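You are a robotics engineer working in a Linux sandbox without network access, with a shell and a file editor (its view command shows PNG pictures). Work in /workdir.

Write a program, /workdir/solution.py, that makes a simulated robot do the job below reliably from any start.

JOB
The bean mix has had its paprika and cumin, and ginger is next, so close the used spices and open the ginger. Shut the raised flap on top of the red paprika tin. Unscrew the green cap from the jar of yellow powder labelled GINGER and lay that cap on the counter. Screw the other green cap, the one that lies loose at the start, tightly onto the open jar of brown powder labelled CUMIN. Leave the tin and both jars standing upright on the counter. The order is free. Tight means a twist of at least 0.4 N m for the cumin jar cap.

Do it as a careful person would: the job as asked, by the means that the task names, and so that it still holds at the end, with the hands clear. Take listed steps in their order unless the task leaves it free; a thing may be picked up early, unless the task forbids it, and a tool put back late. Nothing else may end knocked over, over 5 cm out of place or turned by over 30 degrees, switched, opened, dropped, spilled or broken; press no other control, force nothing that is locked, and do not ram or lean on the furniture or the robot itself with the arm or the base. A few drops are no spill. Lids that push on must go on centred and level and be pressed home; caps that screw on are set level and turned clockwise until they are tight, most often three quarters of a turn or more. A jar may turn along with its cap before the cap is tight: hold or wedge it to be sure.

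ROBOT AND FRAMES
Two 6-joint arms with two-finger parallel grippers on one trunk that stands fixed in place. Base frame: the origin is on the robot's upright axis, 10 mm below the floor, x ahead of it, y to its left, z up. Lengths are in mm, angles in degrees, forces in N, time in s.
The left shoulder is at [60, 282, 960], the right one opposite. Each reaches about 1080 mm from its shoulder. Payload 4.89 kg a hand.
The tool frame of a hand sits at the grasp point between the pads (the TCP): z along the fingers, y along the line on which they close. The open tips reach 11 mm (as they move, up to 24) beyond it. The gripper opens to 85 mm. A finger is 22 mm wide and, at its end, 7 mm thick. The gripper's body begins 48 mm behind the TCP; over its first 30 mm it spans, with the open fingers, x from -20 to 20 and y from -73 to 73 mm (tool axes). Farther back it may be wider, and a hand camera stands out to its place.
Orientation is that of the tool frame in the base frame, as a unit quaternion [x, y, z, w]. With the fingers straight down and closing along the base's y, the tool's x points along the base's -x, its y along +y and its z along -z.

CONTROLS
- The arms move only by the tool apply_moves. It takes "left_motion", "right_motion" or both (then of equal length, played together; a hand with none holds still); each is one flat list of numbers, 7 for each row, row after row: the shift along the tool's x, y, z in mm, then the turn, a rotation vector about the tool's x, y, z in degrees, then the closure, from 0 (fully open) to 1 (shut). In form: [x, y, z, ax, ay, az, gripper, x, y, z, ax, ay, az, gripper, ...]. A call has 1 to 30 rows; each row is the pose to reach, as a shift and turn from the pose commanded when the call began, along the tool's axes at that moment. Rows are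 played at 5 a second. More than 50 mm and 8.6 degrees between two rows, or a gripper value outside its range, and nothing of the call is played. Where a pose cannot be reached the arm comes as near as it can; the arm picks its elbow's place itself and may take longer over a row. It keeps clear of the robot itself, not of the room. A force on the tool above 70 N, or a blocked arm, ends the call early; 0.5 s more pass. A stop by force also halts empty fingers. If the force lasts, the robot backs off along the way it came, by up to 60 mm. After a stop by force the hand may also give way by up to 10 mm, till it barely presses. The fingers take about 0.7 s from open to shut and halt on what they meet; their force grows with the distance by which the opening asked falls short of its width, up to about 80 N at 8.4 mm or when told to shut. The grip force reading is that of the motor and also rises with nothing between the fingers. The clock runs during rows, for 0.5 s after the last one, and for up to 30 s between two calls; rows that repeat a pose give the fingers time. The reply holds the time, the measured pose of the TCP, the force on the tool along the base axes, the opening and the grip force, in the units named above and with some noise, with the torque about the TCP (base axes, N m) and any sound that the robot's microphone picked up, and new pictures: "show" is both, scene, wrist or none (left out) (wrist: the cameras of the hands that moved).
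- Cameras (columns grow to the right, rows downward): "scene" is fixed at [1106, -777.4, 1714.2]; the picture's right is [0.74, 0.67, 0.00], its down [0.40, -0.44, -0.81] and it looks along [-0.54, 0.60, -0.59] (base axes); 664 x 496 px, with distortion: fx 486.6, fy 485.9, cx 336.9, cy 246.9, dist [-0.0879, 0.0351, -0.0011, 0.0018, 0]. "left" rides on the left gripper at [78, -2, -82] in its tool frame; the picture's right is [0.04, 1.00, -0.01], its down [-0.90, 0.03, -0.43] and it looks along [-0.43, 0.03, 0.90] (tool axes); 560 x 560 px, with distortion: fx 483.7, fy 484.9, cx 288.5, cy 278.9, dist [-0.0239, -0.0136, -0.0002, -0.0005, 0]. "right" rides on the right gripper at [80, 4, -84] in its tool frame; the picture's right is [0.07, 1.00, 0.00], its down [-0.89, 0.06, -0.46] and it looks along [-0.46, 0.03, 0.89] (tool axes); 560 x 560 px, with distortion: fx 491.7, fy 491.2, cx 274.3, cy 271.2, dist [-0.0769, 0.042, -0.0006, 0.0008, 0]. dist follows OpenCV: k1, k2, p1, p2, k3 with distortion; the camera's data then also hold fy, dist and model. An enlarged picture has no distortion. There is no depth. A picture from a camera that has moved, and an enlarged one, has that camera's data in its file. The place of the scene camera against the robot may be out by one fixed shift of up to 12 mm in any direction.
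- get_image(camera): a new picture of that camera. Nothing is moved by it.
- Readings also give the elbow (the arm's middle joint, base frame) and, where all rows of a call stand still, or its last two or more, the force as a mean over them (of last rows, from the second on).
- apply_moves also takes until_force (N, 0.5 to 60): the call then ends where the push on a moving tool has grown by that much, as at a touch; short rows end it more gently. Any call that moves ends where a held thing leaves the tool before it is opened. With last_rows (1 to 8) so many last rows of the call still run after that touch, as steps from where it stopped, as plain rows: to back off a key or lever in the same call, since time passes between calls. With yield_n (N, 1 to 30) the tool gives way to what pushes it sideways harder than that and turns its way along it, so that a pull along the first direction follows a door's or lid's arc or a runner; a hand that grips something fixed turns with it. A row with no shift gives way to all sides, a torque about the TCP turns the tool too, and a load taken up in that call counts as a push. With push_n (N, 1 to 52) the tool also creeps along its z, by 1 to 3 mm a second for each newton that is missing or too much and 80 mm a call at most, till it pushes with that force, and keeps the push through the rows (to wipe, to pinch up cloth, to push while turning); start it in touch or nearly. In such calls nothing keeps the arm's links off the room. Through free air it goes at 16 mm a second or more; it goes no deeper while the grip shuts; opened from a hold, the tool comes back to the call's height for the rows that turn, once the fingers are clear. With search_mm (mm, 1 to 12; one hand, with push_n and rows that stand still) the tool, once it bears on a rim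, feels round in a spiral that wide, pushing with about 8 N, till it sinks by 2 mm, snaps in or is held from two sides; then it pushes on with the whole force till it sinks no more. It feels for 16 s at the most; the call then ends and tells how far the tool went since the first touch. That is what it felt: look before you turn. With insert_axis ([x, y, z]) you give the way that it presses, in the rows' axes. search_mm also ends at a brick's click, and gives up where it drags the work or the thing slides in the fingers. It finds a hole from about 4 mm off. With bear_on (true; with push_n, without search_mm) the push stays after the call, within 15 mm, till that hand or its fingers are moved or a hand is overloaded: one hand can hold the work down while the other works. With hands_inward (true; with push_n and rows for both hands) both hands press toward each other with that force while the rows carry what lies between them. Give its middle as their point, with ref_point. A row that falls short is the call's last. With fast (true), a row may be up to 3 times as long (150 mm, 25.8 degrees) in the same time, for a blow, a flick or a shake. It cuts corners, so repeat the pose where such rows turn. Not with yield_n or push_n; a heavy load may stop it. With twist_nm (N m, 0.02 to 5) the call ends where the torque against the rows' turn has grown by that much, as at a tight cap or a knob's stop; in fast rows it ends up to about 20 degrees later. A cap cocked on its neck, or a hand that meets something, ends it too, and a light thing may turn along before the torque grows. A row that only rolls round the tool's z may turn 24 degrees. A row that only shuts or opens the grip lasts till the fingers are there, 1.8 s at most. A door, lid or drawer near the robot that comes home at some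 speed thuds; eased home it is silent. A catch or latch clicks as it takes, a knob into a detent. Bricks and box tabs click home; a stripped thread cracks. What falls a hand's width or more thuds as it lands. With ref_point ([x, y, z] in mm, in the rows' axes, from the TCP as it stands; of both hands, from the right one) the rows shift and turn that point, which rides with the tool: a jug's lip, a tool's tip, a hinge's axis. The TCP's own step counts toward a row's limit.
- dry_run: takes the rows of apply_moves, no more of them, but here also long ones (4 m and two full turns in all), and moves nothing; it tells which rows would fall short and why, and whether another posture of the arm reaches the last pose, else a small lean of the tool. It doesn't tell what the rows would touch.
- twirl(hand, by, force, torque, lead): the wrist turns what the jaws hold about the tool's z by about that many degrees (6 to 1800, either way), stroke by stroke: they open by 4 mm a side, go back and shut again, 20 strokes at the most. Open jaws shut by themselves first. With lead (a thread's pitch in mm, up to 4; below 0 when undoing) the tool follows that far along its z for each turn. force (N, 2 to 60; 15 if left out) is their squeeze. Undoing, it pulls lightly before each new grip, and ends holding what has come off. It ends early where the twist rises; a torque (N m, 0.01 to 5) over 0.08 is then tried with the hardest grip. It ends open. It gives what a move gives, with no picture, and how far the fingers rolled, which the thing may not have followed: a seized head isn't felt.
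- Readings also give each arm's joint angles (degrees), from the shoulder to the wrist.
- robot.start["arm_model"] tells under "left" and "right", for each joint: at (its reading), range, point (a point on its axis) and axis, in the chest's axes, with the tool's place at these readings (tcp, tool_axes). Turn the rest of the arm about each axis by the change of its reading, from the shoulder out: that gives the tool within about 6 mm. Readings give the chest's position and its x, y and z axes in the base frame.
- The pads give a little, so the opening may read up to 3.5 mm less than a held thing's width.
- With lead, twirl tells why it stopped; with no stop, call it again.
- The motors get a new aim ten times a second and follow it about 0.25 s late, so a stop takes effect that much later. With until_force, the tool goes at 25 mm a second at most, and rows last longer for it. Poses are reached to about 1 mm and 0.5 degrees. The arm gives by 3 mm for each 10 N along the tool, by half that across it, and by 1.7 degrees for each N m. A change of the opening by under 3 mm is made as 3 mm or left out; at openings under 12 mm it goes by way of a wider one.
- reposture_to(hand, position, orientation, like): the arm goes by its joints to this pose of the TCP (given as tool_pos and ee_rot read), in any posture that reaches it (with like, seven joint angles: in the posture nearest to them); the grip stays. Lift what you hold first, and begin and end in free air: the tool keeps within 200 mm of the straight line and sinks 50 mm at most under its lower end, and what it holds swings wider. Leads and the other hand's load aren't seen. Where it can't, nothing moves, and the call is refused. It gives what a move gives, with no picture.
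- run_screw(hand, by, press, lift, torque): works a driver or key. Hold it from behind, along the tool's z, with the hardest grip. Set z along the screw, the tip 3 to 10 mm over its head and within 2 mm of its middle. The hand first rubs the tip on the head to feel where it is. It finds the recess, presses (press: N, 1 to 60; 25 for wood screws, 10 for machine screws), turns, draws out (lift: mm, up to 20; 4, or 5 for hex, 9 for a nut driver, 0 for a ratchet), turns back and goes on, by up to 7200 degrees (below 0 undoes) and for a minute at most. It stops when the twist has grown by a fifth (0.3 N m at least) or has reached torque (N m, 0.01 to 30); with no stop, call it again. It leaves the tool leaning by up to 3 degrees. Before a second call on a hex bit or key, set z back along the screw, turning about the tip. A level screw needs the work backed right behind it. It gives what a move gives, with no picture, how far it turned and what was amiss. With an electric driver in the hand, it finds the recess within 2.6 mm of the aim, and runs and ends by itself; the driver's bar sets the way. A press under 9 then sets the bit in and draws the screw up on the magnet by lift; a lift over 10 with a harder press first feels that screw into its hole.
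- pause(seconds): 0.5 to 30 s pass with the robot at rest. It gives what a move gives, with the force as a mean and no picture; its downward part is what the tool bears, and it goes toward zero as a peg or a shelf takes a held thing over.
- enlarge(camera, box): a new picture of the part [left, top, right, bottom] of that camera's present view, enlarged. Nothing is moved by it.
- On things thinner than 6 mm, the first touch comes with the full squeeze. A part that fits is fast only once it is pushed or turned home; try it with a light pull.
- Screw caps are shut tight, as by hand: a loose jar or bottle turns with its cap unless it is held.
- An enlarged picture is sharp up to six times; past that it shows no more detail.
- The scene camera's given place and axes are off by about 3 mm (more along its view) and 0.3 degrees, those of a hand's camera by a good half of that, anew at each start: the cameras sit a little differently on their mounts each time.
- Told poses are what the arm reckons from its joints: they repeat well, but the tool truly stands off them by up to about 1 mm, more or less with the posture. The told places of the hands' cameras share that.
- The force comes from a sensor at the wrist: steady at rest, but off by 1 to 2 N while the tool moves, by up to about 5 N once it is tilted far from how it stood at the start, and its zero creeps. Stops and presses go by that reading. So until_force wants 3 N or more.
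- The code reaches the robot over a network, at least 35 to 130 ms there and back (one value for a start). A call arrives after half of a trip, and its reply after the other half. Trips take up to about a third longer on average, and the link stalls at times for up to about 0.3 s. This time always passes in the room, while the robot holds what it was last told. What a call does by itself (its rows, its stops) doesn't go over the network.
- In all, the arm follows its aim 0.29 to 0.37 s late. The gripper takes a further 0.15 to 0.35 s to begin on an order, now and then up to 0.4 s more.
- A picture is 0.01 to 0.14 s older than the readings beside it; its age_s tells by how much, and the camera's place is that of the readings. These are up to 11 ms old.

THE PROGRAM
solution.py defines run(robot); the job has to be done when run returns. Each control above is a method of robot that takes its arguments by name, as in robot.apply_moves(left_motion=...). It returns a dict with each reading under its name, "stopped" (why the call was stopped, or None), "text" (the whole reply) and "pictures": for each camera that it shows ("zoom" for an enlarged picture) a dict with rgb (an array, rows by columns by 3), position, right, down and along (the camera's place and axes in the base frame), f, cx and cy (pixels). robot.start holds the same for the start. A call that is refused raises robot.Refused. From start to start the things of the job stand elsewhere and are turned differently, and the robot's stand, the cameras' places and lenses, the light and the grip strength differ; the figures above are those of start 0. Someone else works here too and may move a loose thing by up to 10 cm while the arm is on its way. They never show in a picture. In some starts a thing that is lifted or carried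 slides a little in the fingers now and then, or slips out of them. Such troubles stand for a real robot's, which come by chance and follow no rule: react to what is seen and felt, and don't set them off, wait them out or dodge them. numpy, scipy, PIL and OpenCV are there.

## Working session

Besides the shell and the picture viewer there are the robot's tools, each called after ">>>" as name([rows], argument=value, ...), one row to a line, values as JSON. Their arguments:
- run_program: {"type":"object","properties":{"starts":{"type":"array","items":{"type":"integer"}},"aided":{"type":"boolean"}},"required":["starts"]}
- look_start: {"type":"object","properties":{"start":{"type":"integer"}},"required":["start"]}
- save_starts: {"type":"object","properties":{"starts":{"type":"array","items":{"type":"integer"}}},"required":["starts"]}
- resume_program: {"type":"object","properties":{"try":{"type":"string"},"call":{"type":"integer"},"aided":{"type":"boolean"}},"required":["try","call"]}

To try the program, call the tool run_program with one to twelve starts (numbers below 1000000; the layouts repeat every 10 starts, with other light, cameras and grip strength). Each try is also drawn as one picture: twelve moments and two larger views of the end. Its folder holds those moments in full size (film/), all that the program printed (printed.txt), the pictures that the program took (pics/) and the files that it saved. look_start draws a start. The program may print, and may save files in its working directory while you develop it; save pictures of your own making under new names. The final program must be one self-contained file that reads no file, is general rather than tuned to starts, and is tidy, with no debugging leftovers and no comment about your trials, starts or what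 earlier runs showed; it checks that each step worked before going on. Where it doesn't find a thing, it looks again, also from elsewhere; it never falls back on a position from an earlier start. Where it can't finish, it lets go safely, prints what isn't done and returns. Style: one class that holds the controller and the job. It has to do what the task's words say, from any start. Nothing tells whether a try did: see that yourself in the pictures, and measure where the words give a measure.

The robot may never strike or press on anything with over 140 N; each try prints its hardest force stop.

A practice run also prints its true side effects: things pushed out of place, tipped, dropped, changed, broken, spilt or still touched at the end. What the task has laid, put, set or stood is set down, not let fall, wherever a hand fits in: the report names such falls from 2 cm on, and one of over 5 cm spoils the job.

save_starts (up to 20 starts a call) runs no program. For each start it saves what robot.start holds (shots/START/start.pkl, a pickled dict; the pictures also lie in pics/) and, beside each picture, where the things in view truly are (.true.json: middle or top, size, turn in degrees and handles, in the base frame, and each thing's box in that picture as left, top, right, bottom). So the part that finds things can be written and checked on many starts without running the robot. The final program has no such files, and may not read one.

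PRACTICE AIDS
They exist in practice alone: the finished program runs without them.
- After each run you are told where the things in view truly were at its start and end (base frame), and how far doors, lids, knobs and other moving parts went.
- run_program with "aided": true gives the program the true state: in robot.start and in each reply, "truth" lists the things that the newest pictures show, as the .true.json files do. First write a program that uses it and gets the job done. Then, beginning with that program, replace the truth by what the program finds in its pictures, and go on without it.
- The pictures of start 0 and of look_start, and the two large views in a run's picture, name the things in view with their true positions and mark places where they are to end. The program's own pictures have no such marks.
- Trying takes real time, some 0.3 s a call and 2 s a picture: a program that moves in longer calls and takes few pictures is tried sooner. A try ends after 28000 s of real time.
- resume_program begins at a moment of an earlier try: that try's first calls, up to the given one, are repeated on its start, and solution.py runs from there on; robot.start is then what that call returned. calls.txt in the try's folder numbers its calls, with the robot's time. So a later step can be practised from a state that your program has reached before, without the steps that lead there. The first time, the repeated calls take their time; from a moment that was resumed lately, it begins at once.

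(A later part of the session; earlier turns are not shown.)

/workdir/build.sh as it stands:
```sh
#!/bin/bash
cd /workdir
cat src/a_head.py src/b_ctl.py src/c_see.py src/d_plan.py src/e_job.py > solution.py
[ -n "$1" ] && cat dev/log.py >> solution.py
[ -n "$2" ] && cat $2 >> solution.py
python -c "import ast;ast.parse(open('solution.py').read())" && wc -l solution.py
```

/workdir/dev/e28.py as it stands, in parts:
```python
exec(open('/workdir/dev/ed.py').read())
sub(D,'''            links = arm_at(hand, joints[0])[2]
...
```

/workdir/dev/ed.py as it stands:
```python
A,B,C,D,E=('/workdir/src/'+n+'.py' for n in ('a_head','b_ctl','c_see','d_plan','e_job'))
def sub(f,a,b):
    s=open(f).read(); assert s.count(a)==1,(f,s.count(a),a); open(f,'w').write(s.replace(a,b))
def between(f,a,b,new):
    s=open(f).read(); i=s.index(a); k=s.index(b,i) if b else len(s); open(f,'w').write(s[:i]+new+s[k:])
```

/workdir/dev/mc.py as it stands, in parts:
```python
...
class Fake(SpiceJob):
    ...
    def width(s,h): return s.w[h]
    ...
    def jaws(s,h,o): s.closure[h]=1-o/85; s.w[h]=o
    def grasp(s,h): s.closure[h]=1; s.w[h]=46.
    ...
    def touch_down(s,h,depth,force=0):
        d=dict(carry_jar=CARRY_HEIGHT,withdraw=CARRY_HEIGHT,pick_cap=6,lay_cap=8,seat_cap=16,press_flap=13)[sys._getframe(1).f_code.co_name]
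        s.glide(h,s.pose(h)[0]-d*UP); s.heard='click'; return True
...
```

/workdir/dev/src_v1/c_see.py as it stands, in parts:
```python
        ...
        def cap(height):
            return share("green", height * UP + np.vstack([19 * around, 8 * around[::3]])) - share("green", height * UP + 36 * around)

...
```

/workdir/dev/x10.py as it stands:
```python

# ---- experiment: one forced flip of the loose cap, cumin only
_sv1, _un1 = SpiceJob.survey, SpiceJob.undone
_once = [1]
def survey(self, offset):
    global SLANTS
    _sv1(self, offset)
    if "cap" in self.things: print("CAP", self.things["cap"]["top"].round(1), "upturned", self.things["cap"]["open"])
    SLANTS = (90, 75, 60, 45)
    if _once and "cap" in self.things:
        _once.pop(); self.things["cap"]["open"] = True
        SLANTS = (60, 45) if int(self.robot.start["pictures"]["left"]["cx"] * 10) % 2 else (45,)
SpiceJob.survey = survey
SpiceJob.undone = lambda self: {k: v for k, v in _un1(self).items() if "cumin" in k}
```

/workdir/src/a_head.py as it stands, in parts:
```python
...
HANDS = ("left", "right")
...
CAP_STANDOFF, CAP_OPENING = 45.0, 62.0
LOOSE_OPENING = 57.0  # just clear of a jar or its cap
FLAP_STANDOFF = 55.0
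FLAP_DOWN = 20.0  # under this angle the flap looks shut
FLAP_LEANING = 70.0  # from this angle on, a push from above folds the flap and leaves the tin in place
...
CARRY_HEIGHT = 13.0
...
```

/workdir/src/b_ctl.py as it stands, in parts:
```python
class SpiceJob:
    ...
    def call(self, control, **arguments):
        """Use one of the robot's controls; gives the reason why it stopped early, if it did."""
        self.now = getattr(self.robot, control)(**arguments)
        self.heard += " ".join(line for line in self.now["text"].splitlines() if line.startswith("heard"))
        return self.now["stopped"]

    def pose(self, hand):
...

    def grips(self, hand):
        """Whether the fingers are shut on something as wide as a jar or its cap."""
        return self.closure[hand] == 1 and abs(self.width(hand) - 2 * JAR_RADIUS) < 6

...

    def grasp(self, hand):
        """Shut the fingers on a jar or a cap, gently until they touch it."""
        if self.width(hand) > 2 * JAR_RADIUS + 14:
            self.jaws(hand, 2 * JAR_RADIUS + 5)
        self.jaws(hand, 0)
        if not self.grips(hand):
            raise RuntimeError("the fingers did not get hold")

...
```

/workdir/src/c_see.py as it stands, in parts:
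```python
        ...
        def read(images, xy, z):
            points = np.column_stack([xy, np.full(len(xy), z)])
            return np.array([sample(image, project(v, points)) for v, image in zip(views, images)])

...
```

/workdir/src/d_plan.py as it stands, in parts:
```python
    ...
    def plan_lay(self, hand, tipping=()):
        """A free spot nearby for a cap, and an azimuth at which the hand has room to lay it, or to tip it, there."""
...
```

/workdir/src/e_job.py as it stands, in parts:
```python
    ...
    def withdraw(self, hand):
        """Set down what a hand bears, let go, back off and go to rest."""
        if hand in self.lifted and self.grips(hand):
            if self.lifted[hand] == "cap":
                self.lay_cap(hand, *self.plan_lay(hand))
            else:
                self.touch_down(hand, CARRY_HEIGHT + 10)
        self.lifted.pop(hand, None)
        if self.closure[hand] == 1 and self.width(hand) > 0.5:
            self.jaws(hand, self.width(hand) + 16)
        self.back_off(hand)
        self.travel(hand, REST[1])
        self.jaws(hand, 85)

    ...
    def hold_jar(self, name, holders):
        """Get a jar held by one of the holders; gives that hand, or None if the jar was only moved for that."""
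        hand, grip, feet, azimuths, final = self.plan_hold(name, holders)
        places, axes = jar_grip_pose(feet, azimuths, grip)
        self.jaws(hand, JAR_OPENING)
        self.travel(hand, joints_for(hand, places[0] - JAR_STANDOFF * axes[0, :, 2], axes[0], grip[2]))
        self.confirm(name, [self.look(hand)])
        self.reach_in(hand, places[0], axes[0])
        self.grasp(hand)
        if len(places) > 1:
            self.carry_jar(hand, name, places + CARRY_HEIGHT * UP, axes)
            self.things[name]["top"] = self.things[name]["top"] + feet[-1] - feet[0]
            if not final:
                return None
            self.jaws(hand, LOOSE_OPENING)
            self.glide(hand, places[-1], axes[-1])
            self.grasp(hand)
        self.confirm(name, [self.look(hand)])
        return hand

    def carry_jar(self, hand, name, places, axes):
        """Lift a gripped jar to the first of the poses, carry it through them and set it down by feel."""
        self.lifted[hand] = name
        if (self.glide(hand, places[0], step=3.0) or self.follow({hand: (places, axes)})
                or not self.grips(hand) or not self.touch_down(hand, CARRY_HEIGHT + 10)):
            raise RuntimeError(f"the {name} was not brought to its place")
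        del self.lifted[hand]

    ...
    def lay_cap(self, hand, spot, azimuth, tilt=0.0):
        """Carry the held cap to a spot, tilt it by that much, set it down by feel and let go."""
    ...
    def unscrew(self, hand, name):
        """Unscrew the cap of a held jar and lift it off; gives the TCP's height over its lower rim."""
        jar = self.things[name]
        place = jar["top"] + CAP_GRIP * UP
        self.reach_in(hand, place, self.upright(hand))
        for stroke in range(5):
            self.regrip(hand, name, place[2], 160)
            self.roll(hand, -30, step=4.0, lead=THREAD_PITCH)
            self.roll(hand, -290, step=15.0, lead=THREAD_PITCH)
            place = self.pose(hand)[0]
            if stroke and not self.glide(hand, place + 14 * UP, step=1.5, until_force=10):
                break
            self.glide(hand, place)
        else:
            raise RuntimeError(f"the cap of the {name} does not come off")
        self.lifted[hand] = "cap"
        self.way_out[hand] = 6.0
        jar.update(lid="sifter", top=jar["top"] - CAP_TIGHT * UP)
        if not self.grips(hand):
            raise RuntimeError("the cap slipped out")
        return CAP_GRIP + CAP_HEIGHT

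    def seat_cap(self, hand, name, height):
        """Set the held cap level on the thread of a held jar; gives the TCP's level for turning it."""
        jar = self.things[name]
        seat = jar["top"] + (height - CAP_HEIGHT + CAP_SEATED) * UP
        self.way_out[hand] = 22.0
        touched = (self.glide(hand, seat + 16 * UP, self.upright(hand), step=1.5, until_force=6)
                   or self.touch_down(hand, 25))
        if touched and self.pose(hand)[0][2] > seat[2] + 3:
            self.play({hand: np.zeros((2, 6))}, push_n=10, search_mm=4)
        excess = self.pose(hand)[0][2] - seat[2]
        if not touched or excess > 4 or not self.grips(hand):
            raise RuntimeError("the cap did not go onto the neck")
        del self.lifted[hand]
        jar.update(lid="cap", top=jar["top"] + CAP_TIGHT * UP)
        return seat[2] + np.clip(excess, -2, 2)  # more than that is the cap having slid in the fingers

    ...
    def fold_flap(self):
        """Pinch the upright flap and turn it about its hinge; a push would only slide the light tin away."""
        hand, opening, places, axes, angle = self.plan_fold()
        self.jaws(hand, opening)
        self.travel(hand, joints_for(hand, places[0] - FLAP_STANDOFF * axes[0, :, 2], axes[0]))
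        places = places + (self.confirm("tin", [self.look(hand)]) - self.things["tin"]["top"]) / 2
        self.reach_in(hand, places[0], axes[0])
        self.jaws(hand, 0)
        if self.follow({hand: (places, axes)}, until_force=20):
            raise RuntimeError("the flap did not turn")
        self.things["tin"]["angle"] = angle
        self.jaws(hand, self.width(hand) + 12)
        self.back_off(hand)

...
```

```bash
cd /workdir && cat dev/lg.sh; grep -E "fetch_cap|PRINT" runs/019_start12/log.txt | sed 's/close_cumin\/fetch_cap\///' | cut -c1-190 | head -110
```

```text
#!/bin/bash
# lg.sh RUNDIR [regex]
grep -E "${2:-.}" $1/log.txt | grep -v find_things | sed -E 's/stopped in row ([0-9]*) \([a-z ]*\): (the force on the tool changed|FORCE).*commanded pose now lies on the row.s line, as far along as the tool got/FORCE \1/; s/stopped in row ([0-9]*) \([a-z ]*\): the torque grew.*measured one/TWIST \1/; s/(close_cumin|open_ginger|shut_tin)\///; s/, / /g' | cut -c1-${3:-220}
PRINT CAP [824.8 152.6 919.7] upturned False
 34   42.4 pick_cap/jaws l [483.5, 401.9, 1260.6] F [0.0, 0.0, 0.2] Tz 0.02 w 62.4 q6 -27.7 
 35   47.3 pick_cap/travel/swing l [837.8, 187.2, 963.2] F [-0.2, -1.2, 1.6] Tz -0.02 w 62.4 q6 57.0 
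      fit pick_cap/confirm cap [36] at [ 825.   154.4  921.  1334.6] shift [0.2 1.8 1.4] scale 0.983 ev [1.0, 0.68, 0.0]
 37   50.0 pick_cap/reach_in/glide l [828.2, 162.2, 930.0] F [-0.3, -1.2, 1.9] Tz 0.01 w 62.4 q6 59.9 
 38   52.1 pick_cap/touch_down l [827.7, 162.0, 925.7] F [0.1, -1.1, 2.6] Tz -0.04 w 62.4 q6 59.9 stopped in row 7 (left hand): FORCE; the commanded pose now lies on the row's line, as far a
 39   53.1 pick_cap/glide l [827.7, 161.4, 931.7] F [-1.2, -0.8, 1.2] Tz 0.09 w 62.4 q6 59.7 
 40   54.8 pick_cap/grasp/jaws l [827.7, 161.5, 931.4] F [-0.9, -1.0, 0.8] Tz 0.05 w 51.2 q6 59.7 
 41   57.1 pick_cap/grasp/jaws l [827.7, 161.5, 931.5] F [-0.7, -0.7, 1.1] Tz 0.05 w 46.4 q6 59.7 
 42   59.0 pick_cap/back_off/glide l [838.1, 189.9, 961.9] F [-0.7, -1.4, 1.3] Tz 0.01 w 46.4 q6 57.3 
 43   61.8 lay_cap/travel/swing l [857.6, 226.9, 962.1] F [-1.1, -1.2, 1.7] Tz 0.07 w 46.4 q6 54.3 
 44   64.2 lay_cap/glide l [847.2, 196.9, 938.2] F [-0.4, -0.1, 1.3] Tz 0.04 w 46.4 q6 56.6 
 45   66.5 lay_cap/touch_down l [847.2, 196.7, 931.3] F [-0.1, -1.0, 2.3] Tz 0.0 w 46.4 q6 56.6 stopped in row 9 (left hand): FORCE; the commanded pose now lies on the row's line, as far alo
 46   68.2 lay_cap/jaws l [847.2, 196.7, 931.4] F [-0.6, -1.0, 2.0] Tz 0.04 w 62.4 q6 56.6 
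 47   73.0 tip_cap l [847.2, 196.7, 931.4] F [-0.6, -1.3, 2.3] Tz 0.01 w 62.4 q6 56.9 
 48   74.6 tip_cap/grasp/jaws l [847.2, 196.7, 931.4] F [-0.4, -1.4, 1.8] Tz -0.01 w 51.2 q6 56.9 
 49   77.0 tip_cap/grasp/jaws l [847.2, 196.7, 931.4] F [-0.7, -1.8, 1.6] Tz 0.01 w 46.4 q6 56.9 
 50   79.0 tip_cap/lay_cap/back_off/glide l [858.0, 226.7, 963.0] F [-0.2, -1.1, 1.6] Tz -0.02 w 46.4 q6 54.6 
 51   84.1 tip_cap/lay_cap/travel/swing l [830.6, 152.7, 961.9] F [-0.6, -0.3, -0.8] Tz -0.01 w 46.1 q6 92.5 
 52   86.4 tip_cap/lay_cap/glide l [841.5, 183.6, 938.2] F [-0.4, -0.3, 0.0] Tz 0.0 w 46.1 q6 89.1 
 53   88.5 tip_cap/lay_cap/touch_down l [841.5, 183.4, 934.2] F [-0.7, 0.7, -0.1] Tz -0.08 w 46.1 q6 89.1 stopped in row 8 (left hand): FORCE; the commanded pose now lies on the row's line, 
 54   90.0 tip_cap/lay_cap/jaws l [841.5, 183.4, 934.2] F [-1.4, -0.1, -0.7] Tz -0.1 w 62.1 q6 89.1 
 55   94.8 tip_cap l [853.9, 217.4, 934.7] F [-0.7, -1.4, 1.4] Tz 0.01 w 62.1 q6 55.1 
 56   96.4 tip_cap/grasp/jaws l [853.9, 217.5, 934.6] F [-0.9, -1.1, 1.4] Tz 0.05 w 51.2 q6 55.0 
 57   98.6 tip_cap/grasp/jaws l [853.9, 217.5, 934.0] F [-0.5, -1.4, 1.5] Tz 0.01 w 45.4 q6 55.0 
 58  100.6 tip_cap/lay_cap/back_off/glide l [864.6, 247.5, 965.8] F [-1.4, -1.1, 1.0] Tz 0.1 w 45.4 q6 52.8 
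 59  105.7 tip_cap/lay_cap/travel/swing l [831.0, 152.7, 962.2] F [0.4, -0.3, -0.9] Tz 0.06 w 45.4 q6 92.3 
 60  108.0 tip_cap/lay_cap/glide l [841.3, 183.1, 937.8] F [-1.0, -0.3, -0.8] Tz -0.06 w 45.4 q6 89.2 
 61  110.9 tip_cap/lay_cap/touch_down l [841.5, 182.9, 928.2] F [-0.4, 0.2, -0.1] Tz -0.04 w 45.4 q6 89.2 stopped in row 12 (left hand): FORCE; the commanded pose now lies on the row's line,
 62  112.6 tip_cap/lay_cap/jaws l [841.5, 182.9, 928.2] F [-0.6, -0.1, -0.6] Tz -0.02 w 62.7 q6 89.2 
PRINT CAP [844.3 186.9 919.8] upturned True
101  169.1 pick_cap/jaws l [483.2, 401.6, 1260.5] F [0.4, 0.2, 0.8] Tz 0.01 w 62.4 q6 -27.8 
102  173.8 pick_cap/travel/swing l [843.3, 187.0, 972.0] F [0.4, 0.5, 0.3] Tz 0.01 w 62.4 q6 -2.8 
      fit pick_cap/confirm cap [103] at [ 842.4  188.3  923.4 1782.2] shift [-1.8  1.4  3.6] scale 0.978 ev [0.86, 0.57, 0.0]
104  176.5 pick_cap/reach_in/glide l [843.0, 187.7, 929.5] F [-0.2, 0.2, 1.2] Tz 0.02 w 62.4 q6 -2.9 
105  178.8 pick_cap/touch_down l [842.8, 187.9, 922.7] F [0.0, 0.0, 2.0] Tz 0.01 w 62.4 q6 -2.9 stopped in row 9 (left hand): FORCE; the commanded pose now lies on the row's line, as far alo
106  179.8 pick_cap/glide l [841.9, 188.4, 928.9] F [0.0, 0.2, -0.2] Tz 0.01 w 62.4 q6 -2.9 
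107  181.4 pick_cap/grasp/jaws l [842.1, 188.2, 928.9] F [-0.5, 1.0, -0.2] Tz 0.0 w 51.2 q6 -3.0 
108  183.6 pick_cap/grasp/jaws l [842.1, 188.2, 929.0] F [-0.3, 0.6, -0.3] Tz 0.01 w 46.1 q6 -3.0 
109  185.6 pick_cap/back_off/glide l [842.1, 189.1, 972.1] F [0.0, -0.1, -0.2] Tz 0.0 w 46.1 q6 -3.0 
110  190.3 lay_cap/travel/swing l [848.5, 188.6, 973.9] F [0.5, 0.4, 0.7] Tz 0.01 w 46.1 q6 76.8 
111  192.7 lay_cap/glide l [847.8, 189.5, 936.9] F [-0.3, 0.7, 1.2] Tz 0.03 w 46.1 q6 76.9 
112  195.3 lay_cap/touch_down l [847.6, 189.3, 929.3] F [0.8, -0.1, 1.3] Tz 0.01 w 46.1 q6 76.9 stopped in row 10 (left hand): FORCE; the commanded pose now lies on the row's line, as far al
113  196.8 lay_cap/jaws l [847.6, 189.3, 929.3] F [0.2, -0.4, 1.1] Tz 0.02 w 62.1 q6 76.9 
114  201.6 tip_cap l [850.6, 196.3, 930.6] F [-0.3, -0.6, 1.6] Tz 0.01 w 62.1 q6 57.0 
115  203.2 tip_cap/grasp/jaws l [850.7, 196.3, 930.6] F [0.0, -1.1, 1.9] Tz -0.03 w 50.9 q6 57.0 
116  205.4 tip_cap/grasp/jaws l [850.8, 196.3, 930.7] F [0.2, -0.7, 1.7] Tz -0.04 w 46.1 q6 57.0 
117  207.4 tip_cap/lay_cap/back_off/glide l [861.0, 226.0, 962.2] F [-0.9, -1.0, 1.2] Tz 0.05 w 46.1 q6 54.7 
118  212.5 tip_cap/lay_cap/travel/swing l [835.0, 152.5, 962.7] F [-0.2, 0.3, -0.6] Tz 0.0 w 45.1 q6 92.5 
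119  215.1 tip_cap/lay_cap/glide l [845.5, 180.9, 941.4] F [-0.3, 0.3, -0.8] Tz -0.01 w 0.0 q6 89.4 stopped in row 8 (left hand): the held thing left the tool; the commanded pose is now the 
120  217.0 tip_cap/lay_cap/jaws l [845.6, 180.9, 941.5] F [0.0, 0.6, -0.7] Tz 0.0 w 62.7 q6 89.5 
121  221.8 tip_cap l [858.5, 215.4, 941.1] F [-0.4, -1.1, 1.1] Tz 0.0 w 62.7 q6 55.4 
122  223.4 tip_cap/grasp/jaws l [858.5, 215.4, 941.3] F [-0.1, -1.2, 1.6] Tz -0.03 w 51.5 q6 55.4 
123  225.6 tip_cap/grasp/jaws l [858.3, 215.7, 941.5] F [-0.1, -1.8, 3.4] Tz -0.04 w 5.1 q6 55.5 stopped in row 2 (left hand): the held thing left the tool; the commanded pose is now the mea
PRINT close_cumin: the fingers did not get hold
PRINT CAP [834.2 214.9 919.9] upturned True
162  281.8 pick_cap/jaws l [483.8, 399.1, 1260.5] F [0.8, 0.6, 1.0] Tz -0.02 w 62.4 q6 -27.2 
163  286.2 pick_cap/travel/swing l [834.3, 214.7, 973.9] F [-0.3, 0.2, -0.1] Tz 0.01 w 62.4 q6 -4.8 
      fit pick_cap/confirm cap [164] at [ 833.1  216.7  920.  1320. ] shift [-1.   1.7  0. ] scale 0.975 ev [0.91, 0.55, 0.0]
165  289.0 pick_cap/reach_in/glide l [833.2, 216.2, 929.7] F [0.6, 0.2, 0.5] Tz 0.01 w 62.4 q6 -5.0 
166  291.4 pick_cap/touch_down l [833.2, 216.5, 922.6] F [0.2, -0.3, 1.5] Tz 0.02 w 62.4 q6 -5.0 stopped in row 9 (left hand): FORCE; the commanded pose now lies on the row's line, as far al
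167  292.3 pick_cap/glide l [833.0, 216.5, 929.1] F [0.4, 0.6, 0.3] Tz 0.0 w 62.4 q6 -4.9 
168  293.9 pick_cap/grasp/jaws l [833.0, 216.5, 929.2] F [0.3, 0.4, -0.2] Tz 0.0 w 51.2 q6 -4.9 
169  296.4 pick_cap/grasp/jaws l [833.0, 216.6, 929.3] F [0.3, 0.6, -0.3] Tz 0.0 w 46.1 q6 -4.9 
170  298.3 pick_cap/back_off/glide l [832.9, 216.6, 974.0] F [0.3, 0.6, -0.3] Tz -0.01 w 46.1 q6 -4.9 
171  301.3 lay_cap/travel/swing l [835.2, 216.7, 973.6] F [0.8, 0.4, 0.7] Tz 0.0 w 5.1 q6 27.6 stopped in row 6 (left hand): the held thing left the tool; the commanded pose is now the measu
PRINT close_cumin: stopped in row 6 (left hand): the held thing left the tool; the commanded pose is now the measured one
PRINT CAP [835.6 219.4 919.8] upturned True
210  356.2 pick_cap/jaws l [483.6, 402.2, 1260.6] F [0.7, 0.4, 0.5] Tz 0.0 w 62.4 q6 -28.1 
211  360.7 pick_cap/travel/swing l [836.7, 219.3, 976.0] F [-0.4, -0.1, -0.1] Tz 0.0 w 62.4 q6 4.9 
      fit pick_cap/confirm cap [212] at [ 833.7  220.   920.2 1056. ] shift [-1.9  0.6  0.5] scale 0.974 ev [0.9, 0.56, 0.0]
213  363.7 pick_cap/reach_in/glide l [834.1, 220.1, 929.2] F [0.3, 0.4, 0.4] Tz 0.0 w 62.4 q6 5.0 
214  366.1 pick_cap/touch_down l [833.3, 219.7, 923.2] F [0.0, -0.4, 1.9] Tz 0.0 w 62.4 q6 5.0 stopped in row 9 (left hand): FORCE; the commanded pose now lies on the row's line, as far alon
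215  367.0 pick_cap/glide l [834.1, 220.6, 929.3] F [-0.4, 0.3, -0.3] Tz 0.0 w 62.4 q6 4.4 
216  368.6 pick_cap/grasp/jaws l [834.1, 220.6, 929.4] F [-0.3, 0.4, 0.0] Tz 0.01 w 51.2 q6 4.4 
217  371.1 pick_cap/grasp/jaws l [834.1, 220.6, 929.5] F [-0.3, 0.4, -0.2] Tz 0.0 w 46.1 q6 4.4 
218  373.0 pick_cap/back_off/glide l [833.8, 220.5, 976.0] F [0.0, 0.3, -0.3] Tz -0.01 w 46.1 q6 4.4 
219  377.5 lay_cap/travel/swing l [839.6, 219.7, 974.2] F [0.1, 1.0, -0.2] Tz 0.02 w 46.1 q6 84.7 
220  379.9 lay_cap/glide l [840.3, 220.4, 937.8] F [-0.4, 0.6, 0.7] Tz 0.03 w 46.1 q6 84.0 
221  382.4 lay_cap/touch_down l [840.3, 220.4, 929.6] F [-0.2, 0.5, 1.6] Tz 0.02 w 46.1 q6 84.0 stopped in row 10 (left hand): FORCE; the commanded pose now lies on the row's line, as far al
222  384.0 lay_cap/jaws l [840.3, 220.4, 929.6] F [-0.4, 0.6, 0.6] Tz 0.02 w 62.1 q6 84.0 
223  388.8 tip_cap l [841.6, 228.2, 931.1] F [-1.1, -1.2, 0.9] Tz 0.08 w 62.1 q6 65.4 
224  390.4 tip_cap/grasp/jaws l [841.6, 228.1, 931.2] F [-1.0, -1.2, 1.1] Tz 0.08 w 50.9 q6 65.4 
225  392.6 tip_cap/grasp/jaws l [841.6, 228.2, 931.4] F [-0.7, -1.3, 1.4] Tz 0.04 w 46.1 q6 65.4 
226  394.6 tip_cap/lay_cap/back_off/glide l [846.7, 259.9, 962.3] F [-0.7, -0.6, 1.3] Tz 0.05 w 46.1 q6 62.6 
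227  396.6 tip_cap/lay_cap/travel/swing l [825.4, 240.9, 977.0] F [-0.6, -0.1, 1.4] Tz 0.03 w 14.1 q6 69.8 stopped in row 6 (left hand): the held thing left the tool; the commanded pose is n
PRINT close_cumin: stopped in row 6 (left hand): the held thing left the tool; the commanded pose is now the measured one
PRINT CAP [840.9 247.4 919.8] upturned True
265  451.6 pick_cap/jaws l [483.9, 402.2, 1260.5] F [0.0, 0.3, 0.4] Tz 0.01 w 62.4 q6 -27.6 
266  456.1 pick_cap/travel/swing l [840.7, 246.1, 974.1] F [-0.3, 0.3, 0.4] Tz 0.02 w 62.4 q6 2.7 
      fit pick_cap/confirm cap [267] at [839.4 249.6 922.6 691.8] shift [-1.5  2.3  2.8] scale 0.978 ev [0.94, 0.62, 0.0]
268  459.0 pick_cap/reach_in/glide l [838.3, 249.4, 929.5] F [0.0, -0.1, 0.7] Tz 0.02 w 62.4 q6 2.7 
269  461.4 pick_cap/touch_down l [839.3, 249.0, 922.8] F [0.1, 0.6, 1.3] Tz 0.03 w 62.4 q6 2.7 stopped in row 9 (left hand): FORCE; the commanded pose now lies on the row's line, as far alon
270  462.4 pick_cap/glide l [838.6, 250.1, 929.0] F [-0.6, 1.0, -0.1] Tz 0.01 w 62.4 q6 2.7 
271  464.1 pick_cap/grasp/jaws l [838.6, 249.9, 929.1] F [-0.2, 0.6, 0.1] Tz 0.01 w 51.2 q6 2.7 
272  466.6 pick_cap/grasp/jaws l [838.6, 249.9, 929.2] F [-0.4, 0.8, 0.4] Tz 0.01 w 45.1 q6 2.7 
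273  468.6 pick_cap/back_off/glide l [839.0, 250.0, 974.2] F [0.2, 0.4, -0.2] Tz 0.0 w 34.6 q6 2.7 stopped in row 6 (left hand): the held thing left the tool; the commanded pose is now the m
274  473.1 lay_cap/travel/swing l [844.9, 249.5, 973.8] F [-0.4, 0.4, 0.1] Tz 0.01 w 0.0 q6 82.7 
275  475.5 lay_cap/glide l [845.6, 250.0, 937.1] F [0.7, 0.5, 0.7] Tz 0.03 w 0.0 q6 82.6 
276  477.9 lay_cap/touch_down l [845.4, 250.3, 931.1] F [0.3, 0.2, 2.2] Tz 0.02 w 0.0 q6 82.6 stopped in row 9 (left hand): FORCE; the commanded pose now lies on the row's line, as far along
277  481.4 lay_cap/jaws l [845.6, 249.8, 935.4] F [-0.7, -0.2, 9.7] Tz 0.0 w 61.1 q6 82.7 
278  484.9 tip_cap l [845.3, 253.4, 933.0] F [0.8, 0.3, 4.0] Tz -0.04 w 63.7 q6 76.6 stopped in row 9 (left hand): the held thing left the tool; the commanded pose is now the measured one
PRINT close_cumin: the fingers met something
PRINT CAP [847.8 249.3 919.4] upturned True
317  537.5 pick_cap/jaws l [484.0, 402.1, 1261.0] F [-0.1, 0.1, 1.0] Tz 0.02 w 62.1 q6 -27.9 
318  541.9 pick_cap/travel/swing l [847.2, 248.4, 974.3] F [-0.4, 0.2, 0.0] Tz 0.02 w 62.1 q6 2.6 
      fit pick_cap/confirm cap [319] at [847.3 252.  920.9 624.7] shift [-0.5  2.7  1.4] scale 0.973 ev [0.96, 0.59, 0.0]
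320  544.8 pick_cap/reach_in/glide l [846.2, 251.7, 929.2] F [0.2, -0.3, 0.9] Tz 0.01 w 62.1 q6 2.3 
321  547.1 pick_cap/touch_down l [846.4, 251.8, 922.8] F [0.2, 1.0, 2.4] Tz 0.01 w 62.1 q6 2.2 stopped in row 9 (left hand): FORCE; the commanded pose now lies on the row's line, as far alon
322  548.1 pick_cap/glide l [847.9, 252.0, 929.2] F [0.5, 0.8, 0.2] Tz -0.01 w 62.1 q6 2.8 
```

```bash
cd /workdir && grep -c "held thing left" runs/*/log.txt | grep -v ":0"; grep -h "held thing left" runs/01[0-8]*/log.txt | cut -c1-170 | head -30; echo; grep -h "fold_flap/jaws" runs/016*/log.txt | awk '{for(i=1;i<=NF;i++) if($i=="w") printf "%s ",$(i+1)}'; echo; for d in runs/016_* runs/018_*; do echo $(grep -m1 "fit.*pick_cap/confirm" $d/log.txt | grep -o "scale [0-9.]*") $(grep -m2 "pick_cap/grasp" $d/log.txt | tail -1 | grep -o " w [0-9.]*"); done; grep -E "fetch_cap|PRINT" runs/019_start11/log.txt | sed 's/close_cumin\/fetch_cap\///' | cut -c1-150 | sed -n 30,56p
```

```text
runs/019_start11/log.txt:2
runs/019_start12/log.txt:8

23.9 2.3 14.1 24.4 2.4 14.0 24.0 2.4 13.9 23.5 2.4 14.1 24.4 2.3 13.9 24.4 2.5 14.8 24.4 2.3 14.0 24.5 2.5 14.9 24.0 2.5 14.8 24.1 2.4 13.9 23.5 2.3 13.9 
scale 1.005 w 46.0
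scale 0.990 w 46.4
scale 1.003 w 46.4
scale 0.996 w 46.0
scale 1.001 w 46.1
scale 1.003 w 46.5
scale 0.991 w 46.0
scale 0.995 w 45.9
scale 0.986 w 46.0
scale 1.003 w 46.5
scale 1.000 w 45.6
scale 1.003 w 46.1
scale 0.988 w 46.3
scale 0.989 w 45.5
scale 0.982 w 46.4
scale 0.997 w 46.1
scale 1.001 w 46.0
scale 0.998 w 46.0
scale 1.004 w 46.0
scale 0.990 w 46.1
 62  115.8 tip_cap/lay_cap/jaws l [826.6, 226.1, 919.3] F [1.8, -0.1, -1.3] Tz 0.2 w 62.0 q6 86.3 
PRINT CAP [831.7 229.3 907.9] upturned True
101  173.9 pick_cap/jaws l [483.1, 401.4, 1260.8] F [0.6, 0.3, 0.7] Tz -0.01 w 62.0 q6 -28.2 
102  178.6 pick_cap/travel/swing l [832.6, 230.9, 962.7] F [-0.3, 0.2, 0.7] Tz 0.0 w 62.0 q6 4.1 
      fit pick_cap/confirm cap [103] at [ 830.   229.9  911.7 1151.8] shift [-1.7  0.6  3.9] scale 0.983 ev [0.9, 0.62, 0.0]
104  181.6 pick_cap/reach_in/glide l [829.7, 229.8, 916.3] F [-0.1, 0.7, 0.4] Tz 0.0 w 62.0 q6 4.1 
105  183.2 pick_cap/touch_down l [830.1, 229.9, 912.8] F [0.4, 0.6, 1.3] Tz 0.0 w 62.0 q6 4.1 stopped in row 5 (left hand): FORCE; the commanded pose 
106  184.2 pick_cap/glide l [830.1, 230.0, 919.8] F [-0.3, 0.6, 0.5] Tz -0.03 w 62.0 q6 4.2 
107  185.5 pick_cap/grasp/jaws l [830.0, 230.0, 919.9] F [0.0, 0.5, 0.6] Tz -0.02 w 50.8 q6 4.2 
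108  187.9 pick_cap/grasp/jaws l [830.0, 230.0, 920.1] F [-0.1, 0.5, 0.5] Tz -0.03 w 45.9 q6 4.2 
109  189.8 pick_cap/back_off/glide l [830.2, 229.9, 966.0] F [0.9, 0.2, 0.3] Tz -0.03 w 45.9 q6 4.2 
110  194.5 lay_cap/travel/swing l [836.2, 246.1, 961.7] F [0.0, -0.3, 0.5] Tz -0.01 w 45.9 q6 82.9 
111  196.8 lay_cap/glide l [836.3, 246.1, 924.3] F [0.5, 0.6, 1.2] Tz 0.0 w 45.5 q6 82.8 
112  199.0 lay_cap/touch_down l [835.9, 246.1, 920.2] F [0.4, 0.6, 1.1] Tz 0.0 w 45.5 q6 82.8 stopped in row 8 (left hand): FORCE; the commanded pose 
113  200.6 lay_cap/jaws l [836.4, 245.2, 920.1] F [0.1, 0.6, 0.3] Tz -0.01 w 62.4 q6 82.9 
114  205.3 tip_cap l [837.5, 253.2, 921.6] F [-1.3, 0.9, 1.0] Tz 0.17 w 62.4 q6 63.0 
115  206.9 tip_cap/grasp/jaws l [837.5, 253.2, 921.6] F [-1.1, 0.8, 1.1] Tz 0.15 w 51.5 q6 63.0 
116  209.3 tip_cap/grasp/jaws l [837.5, 253.3, 921.7] F [-1.4, 0.5, 1.2] Tz 0.17 w 45.5 q6 63.0 
117  211.2 tip_cap/lay_cap/back_off/glide l [843.1, 284.1, 953.6] F [-1.2, 1.0, 0.2] Tz 0.15 w 45.5 q6 60.4 
118  213.1 tip_cap/lay_cap/travel/swing l [821.1, 269.2, 975.7] F [-0.8, 0.9, 1.4] Tz 0.1 w 5.9 q6 65.6 stopped in row 6 (left hand): the held thing l
PRINT close_cumin: stopped in row 6 (left hand): the held thing left the tool; the commanded pose is now the measured one
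PRINT CAP [841.  274.4 907.6] upturned True
156  267.6 pick_cap/jaws l [483.3, 401.7, 1260.7] F [0.3, -0.3, 0.4] Tz 0.02 w 62.4 q6 -28.1 
157  272.2 pick_cap/travel/swing l [841.8, 275.2, 962.3] F [0.3, 1.0, 0.5] Tz 0.0 w 62.4 q6 0.8 
      fit pick_cap/confirm cap [158] at [ 840.   273.8  909.1 1710.6] shift [-1.  -0.6  1.5] scale 0.974 ev [0.92, 0.58, 0.0]
159  275.2 pick_cap/reach_in/glide l [839.9, 273.7, 916.8] F [0.7, 0.6, 0.2] Tz 0.01 w 62.4 q6 1.0 
160  277.2 pick_cap/touch_down l [840.2, 273.7, 912.8] F [0.3, 0.5, 0.9] Tz 0.0 w 62.4 q6 1.0 stopped in row 7 (left hand): FORCE; the commanded pose 
```

```bash
cd /workdir && cat > dev/e29.py <<'EOF'
exec(open('/workdir/dev/ed.py').read())
sub(A,'''LOOSE_OPENING = 57.0  # just clear of a jar or its cap
''','''LOOSE_OPENING = 57.0  # just clear of a jar or its cap
LIGHT_OPENING = 43.0  # holds an upturned cap by its thin rim, which gives in a hard grip
''')
sub(B,'''        return self.now["stopped"]
''','''        for hand in HANDS:
            if hand in self.lifted and not self.grips(hand):
                raise RuntimeError(f"the {self.lifted.pop(hand)} slipped out")
        return self.now["stopped"]
''')
sub(B,'''    def grips(self, hand):
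        """Whether the fingers are shut on something as wide as a jar or its cap."""
        return self.closure[hand] == 1 and abs''','''    def squeezes(self, hand):
        """Whether something keeps the fingers from closing as far as they were asked to."""
        return self.width(hand) > 85 * (1 - self.closure[hand]) + 1.2

    def grips(self, hand):
        """Whether the fingers are shut on something as wide as a jar or its cap."""
        return self.squeezes(hand) and abs''')
sub(B,'def grasp(self, hand):','def grasp(self, hand, lightly=False):')
sub(B,'''        self.jaws(hand, 0)
        if not self.grips''','''        self.jaws(hand, LIGHT_OPENING if lightly else 0)
        if not self.grips''')
sub(E,'''        if hand in self.lifted and self.grips(hand):
            if self.lifted[hand] == "cap":
                self.lay_cap(hand, *self.plan_lay(hand))
            else:
                self.touch_down(hand, CARRY_HEIGHT + 10)
        self.lifted.pop(hand, None)
        if self.closure[hand] == 1 and self.width(hand) > 0.5:
            self.jaws(hand, self.width(hand) + 16)
''','''        if self.lifted.get(hand) == "cap":
            self.lay_cap(hand, *self.plan_lay(hand))
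        elif hand in self.lifted:
            self.touch_down(hand, CARRY_HEIGHT + 10)
            del self.lifted[hand]
        if self.squeezes(hand):
            self.jaws(hand, min(self.width(hand) + 16, 85))
''')
sub(E,'''                or not self.grips(hand) or not self.touch_down(hand, CARRY_HEIGHT + 10)):''','''                or not self.touch_down(hand, CARRY_HEIGHT + 10)):''')
sub(E,'''        self.grasp(hand)
        self.lifted[hand] = "cap"
        del self.things["cap"]
''','''        self.grasp(hand, lightly=self.things["cap"]["open"])
        self.lifted[hand] = "cap"
        del self.things["cap"]
''')
sub(E,'''        self.grasp(hand)
        self.lifted[hand] = "cap"
        self.lay_cap(hand, spot, azimuth, 90.0)''','''        self.grasp(hand, lightly=True)
        self.lifted[hand] = "cap"
        self.lay_cap(hand, spot, azimuth, 90.0)''')
sub(E,'''        if not self.grips(hand):
            raise RuntimeError("the cap slipped out")
''','')
sub(E,'if not touched or excess > 4 or not self.grips(hand):','if not touched or excess > 4:')
EOF
python dev/e29.py && ./build.sh dev dev/x10.py; grep -h "/jaws" runs/01[4-9]*/log.txt | awk '{for(i=1;i<=NF;i++) if($i=="w") print $(i+1)}' | sort -n | uniq -c | awk '{printf "%s:%s ",$2,$1}'
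```

```text
1412 solution.py
0.0:42 2.3:12 2.4:11 2.5:5 2.6:1 5.1:1 13.9:8 14.0:11 14.1:4 14.7:1 14.8:4 14.9:1 18.9:1 20.8:1 23.5:2 23.6:1 23.7:2 23.8:2 23.9:2 24.0:6 24.1:2 24.2:1 24.3:5 24.4:9 24.5:3 24.6:1 26.0:1 38.4:1 44.3:6 44.4:9 44.5:10 44.6:2 44.7:3 44.8:11 44.9:12 45.1:19 45.2:58 45.3:7 45.4:4 45.5:5 45.6:5 45.9:26 46.0:45 46.1:37 46.2:1 46.3:8 46.4:36 46.5:13 50.7:4 50.8:17 50.9:13 51.1:21 51.2:94 51.3:27 51.5:4 55.5:1 55.6:1 56.2:2 56.3:1 56.4:1 56.6:1 56.7:4 56.8:35 56.9:2 57.0:1 57.1:15 57.2:31 57.3:9 57.4:6 57.5:9 57.6:11 57.7:7 57.8:7 58.0:6 58.1:2 58.3:1 58.4:3 60.3:3 60.4:8 60.5:12 60.7:3 60.8:16 60.9:7 61.1:9 61.2:24 61.3:3 61.5:3 61.6:16 61.7:4 61.9:17 62.0:29 62.1:29 62.3:25 62.4:117 62.5:12 62.6:1 62.7:10 62.8:4 62.9:3 63.2:3 63.3:1 69.9:10 70.0:22 70.1:5 70.3:10 70.4:37 70.5:16 70.6:9 84.7:2 84.8:42 84.9:5 85.0:17 85.1:126 85.2:78 85.3:95 
```

```bash
cd /workdir && sed -i 's/(1 - self.closure\[hand\]) + 1.2/(1 - self.closure[hand]) + 1.7/' src/b_ctl.py && ./build.sh dev dev/x10.py
```

```text
1412 solution.py
```

>>> run_program(starts=[11,12,14,15])

```text
start 11: the program ran to its end; ended at 529 s after 298 calls; force stops 0; side effects: none; picture: runs/020_start11/film.png
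truly, at the start (base frame, mm): paprika tin sift flap middle [857.0, -268.0, 996.0], turned to 91.6 degrees (shut 0.0, open 105.0); ginger jar middle [852.0, -110.0, 945.0], turned 2.0 degrees; cumin jar middle [809.0, 21.0, 945.0], turned -175.0 degrees; paprika tin pour flap middle [875.0, -281.0, 981.0], turned to -0.0 degrees (shut 0.0, open 105.0); paprika tin middle [860.0, -270.0, 937.0], turned -36.0 degrees; ginger jar cap middle [852.0, -110.0, 991.0], turned 2.0 degrees
truly, at the end (base frame, mm): paprika tin sift flap middle [857.0, -268.0, 996.0], turned to 91.6 degrees (shut 0.0, open 105.0); ginger jar middle [852.0, -110.0, 945.0], turned 2.0 degrees; cumin jar middle [810.0, 20.0, 945.0], turned -175.0 degrees
truly, parts that move: paprika tin sift flap turns from 0 (shut) to 105 (open) degrees: 91.6 at the start, 91.6 to 91.6 on the way, 91.6 at the end; paprika tin pour flap turns from 0 (shut) to 105 (open) degrees: -0 at the start, -0 to -0 on the way, -0 at the end; garlic grinder collar turns from 0 (shut) to 360 (open) degrees: -0 at the start, -0 to -0 on the way, -0 at the end; top drawer slides from 0 (shut) to 475 (open) mm: 0 at the start, 0 to 0 on the way, 0 at the end
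CAP [843.5 165.8 908. ] upturned False
CAP [846.6 233.8 907.8] upturned True
close_cumin: the cap slipped out
CAP [847.8 240.3 908.3] upturned True
CAP [851.7 254.9 907.8] upturned False
The cumin's cap is tight at 0.83 N m.
All done.

start 12: the program ran to its end; ended at 358 s after 217 calls; force stops 0; side effects: none; picture: runs/020_start12/film.png
truly, at the start (base frame, mm): paprika tin sift flap middle [840.0, -279.0, 1004.0], turned to 83.8 degrees (shut 0.0, open 105.0); ginger jar middle [727.0, -74.0, 953.0], turned -94.0 degrees; cumin jar middle [869.0, -30.0, 953.0], turned 59.0 degrees; ginger jar cap middle [727.0, -74.0, 999.0], turned -94.0 degrees; paprika tin pour flap middle [859.0, -294.0, 990.0], turned to -0.0 degrees (shut 0.0, open 105.0)
truly, at the end (base frame, mm): paprika tin sift flap middle [840.0, -279.0, 1004.0], turned to 83.8 degrees (shut 0.0, open 105.0); ginger jar middle [727.0, -74.0, 953.0], turned -94.0 degrees; cumin jar middle [805.0, 66.0, 953.0], turned 57.0 degrees
truly, parts that move: paprika tin sift flap turns from 0 (shut) to 105 (open) degrees: 83.8 at the start, 83.8 to 83.8 on the way, 83.8 at the end; paprika tin pour flap turns from 0 (shut) to 105 (open) degrees: -0 at the start, -0 to -0 on the way, -0 at the end; garlic grinder collar turns from 0 (shut) to 360 (open) degrees: -0 at the start, -0 to -0 on the way, -0 at the end; pantry cupboard drawer slides from 0 (shut) to 475 (open) mm: 0 at the start, 0 to 0 on the way, 0 at the end; top drawer slides from 0 (shut) to 475 (open) mm: 0 at the start, 0 to 0 on the way, 0 at the end; second drawer slides from 0 (shut) to 475 (open) mm: 0 at the start, 0 to 0 on the way, 0 at the end
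CAP [824.6 152.2 920.2] upturned False
close_cumin: the cap slipped out
CAP [852.7 218.3 920.8] upturned False
CAP [852.8 218.6 919.7] upturned False
The cumin's cap is tight at 0.81 N m.
All done.

start 14: the program ran to its end; ended at 268 s after 167 calls; force stops 0; side effects: none; picture: runs/020_start14/film.png
truly, at the start (base frame, mm): paprika tin sift flap middle [857.0, -271.0, 1010.0], turned to 102.5 degrees (shut 0.0, open 105.0); ginger jar middle [897.0, -87.0, 960.0], turned -91.0 degrees; cumin jar middle [807.0, 99.0, 960.0], turned 4.0 degrees
truly, at the end (base frame, mm): paprika tin sift flap middle [857.0, -271.0, 1010.0], turned to 102.5 degrees (shut 0.0, open 105.0); ginger jar middle [897.0, -87.0, 960.0], turned -91.0 degrees; cumin jar middle [807.0, 99.0, 960.0], turned 4.0 degrees
truly, parts that move: paprika tin sift flap turns from 0 (shut) to 105 (open) degrees: 102.5 at the start, 102.5 to 102.5 on the way, 102.5 at the end; paprika tin pour flap turns from 0 (shut) to 105 (open) degrees: -0 at the start, -0 to -0 on the way, -0 at the end; garlic grinder collar turns from 0 (shut) to 360 (open) degrees: 0 at the start, 0 to 0 on the way, 0 at the end; black pepper grinder collar turns from 0 (shut) to 360 (open) degrees: 0 at the start, 0 to 0 on the way, 0 at the end; top drawer slides from 0 (shut) to 475 (open) mm: 0 at the start, 0 to 0 on the way, 0 at the end; pantry cupboard drawer slides from 0 (shut) to 475 (open) mm: 0 at the start, 0 to 0 on the way, 0 at the end; second drawer slides from 0 (shut) to 475 (open) mm: 0 at the start, 0 to 0 on the way, 0 at the end
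CAP [875.  146.4 924.1] upturned False
close_cumin: there is no free spot for the cap
CAP [875.  156.4 924.1] upturned False
The cumin's cap is tight at 0.86 N m.
All done.

start 15: the program ran to its end; ended at 531 s after 306 calls; force stops 0; side effects: none; picture: runs/020_start15/film.png
truly, at the start (base frame, mm): paprika tin sift flap middle [920.0, -138.0, 1002.0], turned to 70.0 degrees (shut 0.0, open 105.0); ginger jar middle [960.0, 11.0, 951.0], turned 11.0 degrees; cumin jar middle [939.0, 92.0, 951.0], turned 49.0 degrees
truly, at the end (base frame, mm): paprika tin sift flap middle [920.0, -138.0, 1002.0], turned to 70.0 degrees (shut 0.0, open 105.0)
truly, parts that move: paprika tin sift flap turns from 0 (shut) to 105 (open) degrees: 70 at the start, 70 to 70 on the way, 70 at the end; paprika tin pour flap turns from 0 (shut) to 105 (open) degrees: -0 at the start, -0 to -0 on the way, -0 at the end; garlic grinder collar turns from 0 (shut) to 360 (open) degrees: -0 at the start, -0 to -0 on the way, -0 at the end; top drawer slides from 0 (shut) to 475 (open) mm: 0 at the start, 0 to 0 on the way, 0 at the end; pantry cupboard drawer slides from 0 (shut) to 475 (open) mm: 0 at the start, 0 to 0 on the way, 0 at the end; second drawer slides from 0 (shut) to 475 (open) mm: 0 at the start, 0 to 0 on the way, 0 at the end
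CAP [828.  272.6 915.8] upturned False
CAP [851.2 294.7 915.6] upturned True
close_cumin: the cap slipped out
CAP [859.1 299.8 915. ] upturned True
CAP [848.  296.9 915.8] upturned False
The cumin's cap is tight at 0.73 N m.
All done.
```

```bash
cd /workdir && for s in 11 12 15; do echo == $s; grep -E "fetch_cap|PRINT" runs/020_start$s/log.txt | sed 's/close_cumin\/fetch_cap\///' | cut -c1-140 | grep -B14 -A1 "slipped out"; done; grep -h "tip_cap" runs/020*/log.txt | awk '{for(i=1;i<=NF;i++) if($i=="w") print $(i+1)}' | sort -n | uniq -c | awk '{printf "%s:%s ",$2,$1}'; ls runs/020_start12
```

```text
== 11
 58  108.1 tip_cap/lay_cap/travel/swing l [833.7, 197.5, 951.2] F [1.8, -0.7, -1.4] Tz 0.21 w 46.5 q6 88.5 
 59  110.5 tip_cap/lay_cap/glide l [843.6, 227.2, 926.1] F [1.6, -0.5, -1.5] Tz 0.2 w 46.5 q6 84.6 
 60  112.9 tip_cap/lay_cap/touch_down l [843.2, 226.9, 919.7] F [1.8, -0.5, -0.8] Tz 0.21 w 46.5 q6 84.6 stopped in row 9 (left hand): FORCE
 61  114.5 tip_cap/lay_cap/jaws l [843.1, 226.9, 919.7] F [2.0, -0.7, -1.5] Tz 0.24 w 62.4 q6 84.6 
PRINT CAP [846.6 233.8 907.8] upturned True
100  174.0 pick_cap/jaws l [483.4, 402.1, 1259.9] F [0.3, 0.3, 0.4] Tz -0.01 w 62.4 q6 -28.3 
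101  178.6 pick_cap/travel/swing l [846.6, 235.2, 961.5] F [-0.2, 0.2, 0.7] Tz -0.01 w 62.4 q6 3.5 
      fit pick_cap/confirm cap [102] at [ 844.5  233.9  910.2 2141.6] shift [-2.2  0.1  2.4] scale 0.981 ev [0.92, 0.59, 0.0]
103  181.4 pick_cap/reach_in/glide l [844.4, 233.8, 916.8] F [-0.1, 0.4, 0.3] Tz 0.0 w 62.4 q6 4.2 
104  183.5 pick_cap/touch_down l [844.3, 233.9, 913.1] F [0.1, 0.7, 1.1] Tz -0.01 w 62.4 q6 4.2 stopped in row 7 (left hand): FORCE; the com
105  184.5 pick_cap/glide l [844.8, 234.0, 919.4] F [0.2, 0.3, -0.1] Tz -0.02 w 62.4 q6 4.1 
106  186.0 pick_cap/grasp/jaws l [845.1, 234.1, 919.6] F [0.3, 0.3, -0.4] Tz -0.03 w 51.2 q6 3.6 
107  187.6 pick_cap/grasp/jaws l [845.1, 234.1, 919.7] F [0.2, 0.3, -0.2] Tz -0.02 w 45.9 q6 3.6 
108  189.6 pick_cap/back_off/glide l [845.1, 233.9, 964.3] F [0.2, 0.3, 0.0] Tz -0.03 w 45.9 q6 3.6 
PRINT close_cumin: the cap slipped out
PRINT CAP [847.8 240.3 908.3] upturned True
== 12
PRINT CAP [824.6 152.2 920.2] upturned False
 34   44.4 pick_cap/jaws l [483.1, 402.0, 1260.3] F [0.4, 0.6, 0.5] Tz 0.01 w 62.4 q6 -27.9 
 35   49.3 pick_cap/travel/swing l [835.7, 187.9, 961.3] F [-0.9, -1.4, 1.3] Tz 0.04 w 62.4 q6 57.0 
      fit pick_cap/confirm cap [36] at [ 824.4  155.5  921.6 1743.6] shift [-0.2  3.3  1.3] scale 0.984 ev [1.0, 0.68, 0.0]
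 37   52.1 pick_cap/reach_in/glide l [827.8, 163.0, 930.2] F [-0.5, -0.7, 2.1] Tz 0.02 w 62.4 q6 59.5 
 38   54.1 pick_cap/touch_down l [827.7, 162.9, 925.8] F [-0.3, -1.9, 2.5] Tz -0.03 w 62.4 q6 59.4 stopped in row 7 (left hand): FORCE; the 
 39   55.0 pick_cap/glide l [827.2, 162.3, 931.6] F [-0.4, -0.8, 0.9] Tz 0.02 w 62.4 q6 60.0 
 40   56.8 pick_cap/grasp/jaws l [826.7, 162.5, 931.3] F [0.0, -1.6, 1.3] Tz -0.05 w 51.2 q6 60.0 
 41   58.2 pick_cap/grasp/jaws l [826.7, 162.5, 931.4] F [-0.1, -1.5, 1.7] Tz -0.04 w 46.4 q6 60.0 
 42   60.1 pick_cap/back_off/glide l [836.7, 190.0, 960.5] F [-0.3, -1.2, 1.5] Tz -0.01 w 46.4 q6 57.8 
 43   63.5 lay_cap/travel/swing l [856.0, 226.3, 961.9] F [-0.7, -1.4, 0.9] Tz 0.02 w 46.4 q6 54.8 
PRINT close_cumin: the cap slipped out
PRINT CAP [852.7 218.3 920.8] upturned False
== 15
 60  105.5 tip_cap/lay_cap/glide l [851.1, 287.2, 934.6] F [-1.6, -0.8, 0.0] Tz -0.11 w 45.2 q6 106.8 
 61  107.6 tip_cap/lay_cap/touch_down l [851.1, 287.0, 929.3] F [-1.0, -0.7, 1.4] Tz -0.06 w 45.2 q6 106.7 stopped in row 8 (left hand): FOR
 62  109.4 tip_cap/lay_cap/jaws l [851.1, 287.0, 929.3] F [-1.3, -0.6, 1.1] Tz -0.08 w 62.8 q6 106.8 
PRINT CAP [851.2 294.7 915.6] upturned True
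101  163.9 pick_cap/jaws l [482.8, 401.3, 1260.6] F [1.0, -0.1, 0.0] Tz 0.02 w 62.4 q6 -27.7 
102  168.3 pick_cap/travel/swing l [850.3, 293.5, 970.0] F [-0.1, 0.0, 0.1] Tz 0.01 w 62.4 q6 -0.7 
      fit pick_cap/confirm cap [103] at [ 849.3  295.9  918.2 1803.4] shift [-1.8  1.1  2.6] scale 1.002 ev [0.94, 0.66, 0.0]
104  171.1 pick_cap/reach_in/glide l [849.6, 295.4, 925.4] F [-0.3, -0.2, 0.6] Tz 0.02 w 62.4 q6 -0.8 
105  173.3 pick_cap/touch_down l [849.6, 295.6, 919.5] F [0.2, -0.2, 1.0] Tz 0.01 w 62.4 q6 -0.8 stopped in row 8 (left hand): FORCE; the co
106  174.2 pick_cap/glide l [848.8, 296.2, 925.7] F [0.3, -0.7, -0.3] Tz -0.01 w 62.4 q6 -0.8 
107  175.8 pick_cap/grasp/jaws l [848.9, 296.1, 925.7] F [0.4, -0.6, -0.2] Tz -0.01 w 51.1 q6 -0.8 
108  177.3 pick_cap/grasp/jaws l [848.9, 296.1, 925.8] F [0.5, -0.4, 0.1] Tz 0.0 w 46.4 q6 -0.8 
109  179.2 pick_cap/back_off/glide l [848.8, 295.8, 970.8] F [0.2, 0.0, -0.9] Tz -0.01 w 46.4 q6 -0.8 
110  184.0 lay_cap/travel/swing l [855.0, 296.3, 970.2] F [-0.4, 0.6, -0.5] Tz 0.01 w 46.4 q6 79.5 
PRINT close_cumin: the cap slipped out
PRINT CAP [859.1 299.8 915. ] upturned True
45.2:13 45.6:2 45.9:5 46.0:8 46.4:2 46.5:10 50.8:4 51.1:2 51.5:2 61.6:1 61.7:2 62.0:4 62.4:5 62.7:1 62.8:3 calls.txt
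film
film.png
log.txt
map033.pkl
map080.pkl
map132.pkl
map216.pkl
pics
printed.txt
solution.py
views.pkl
```

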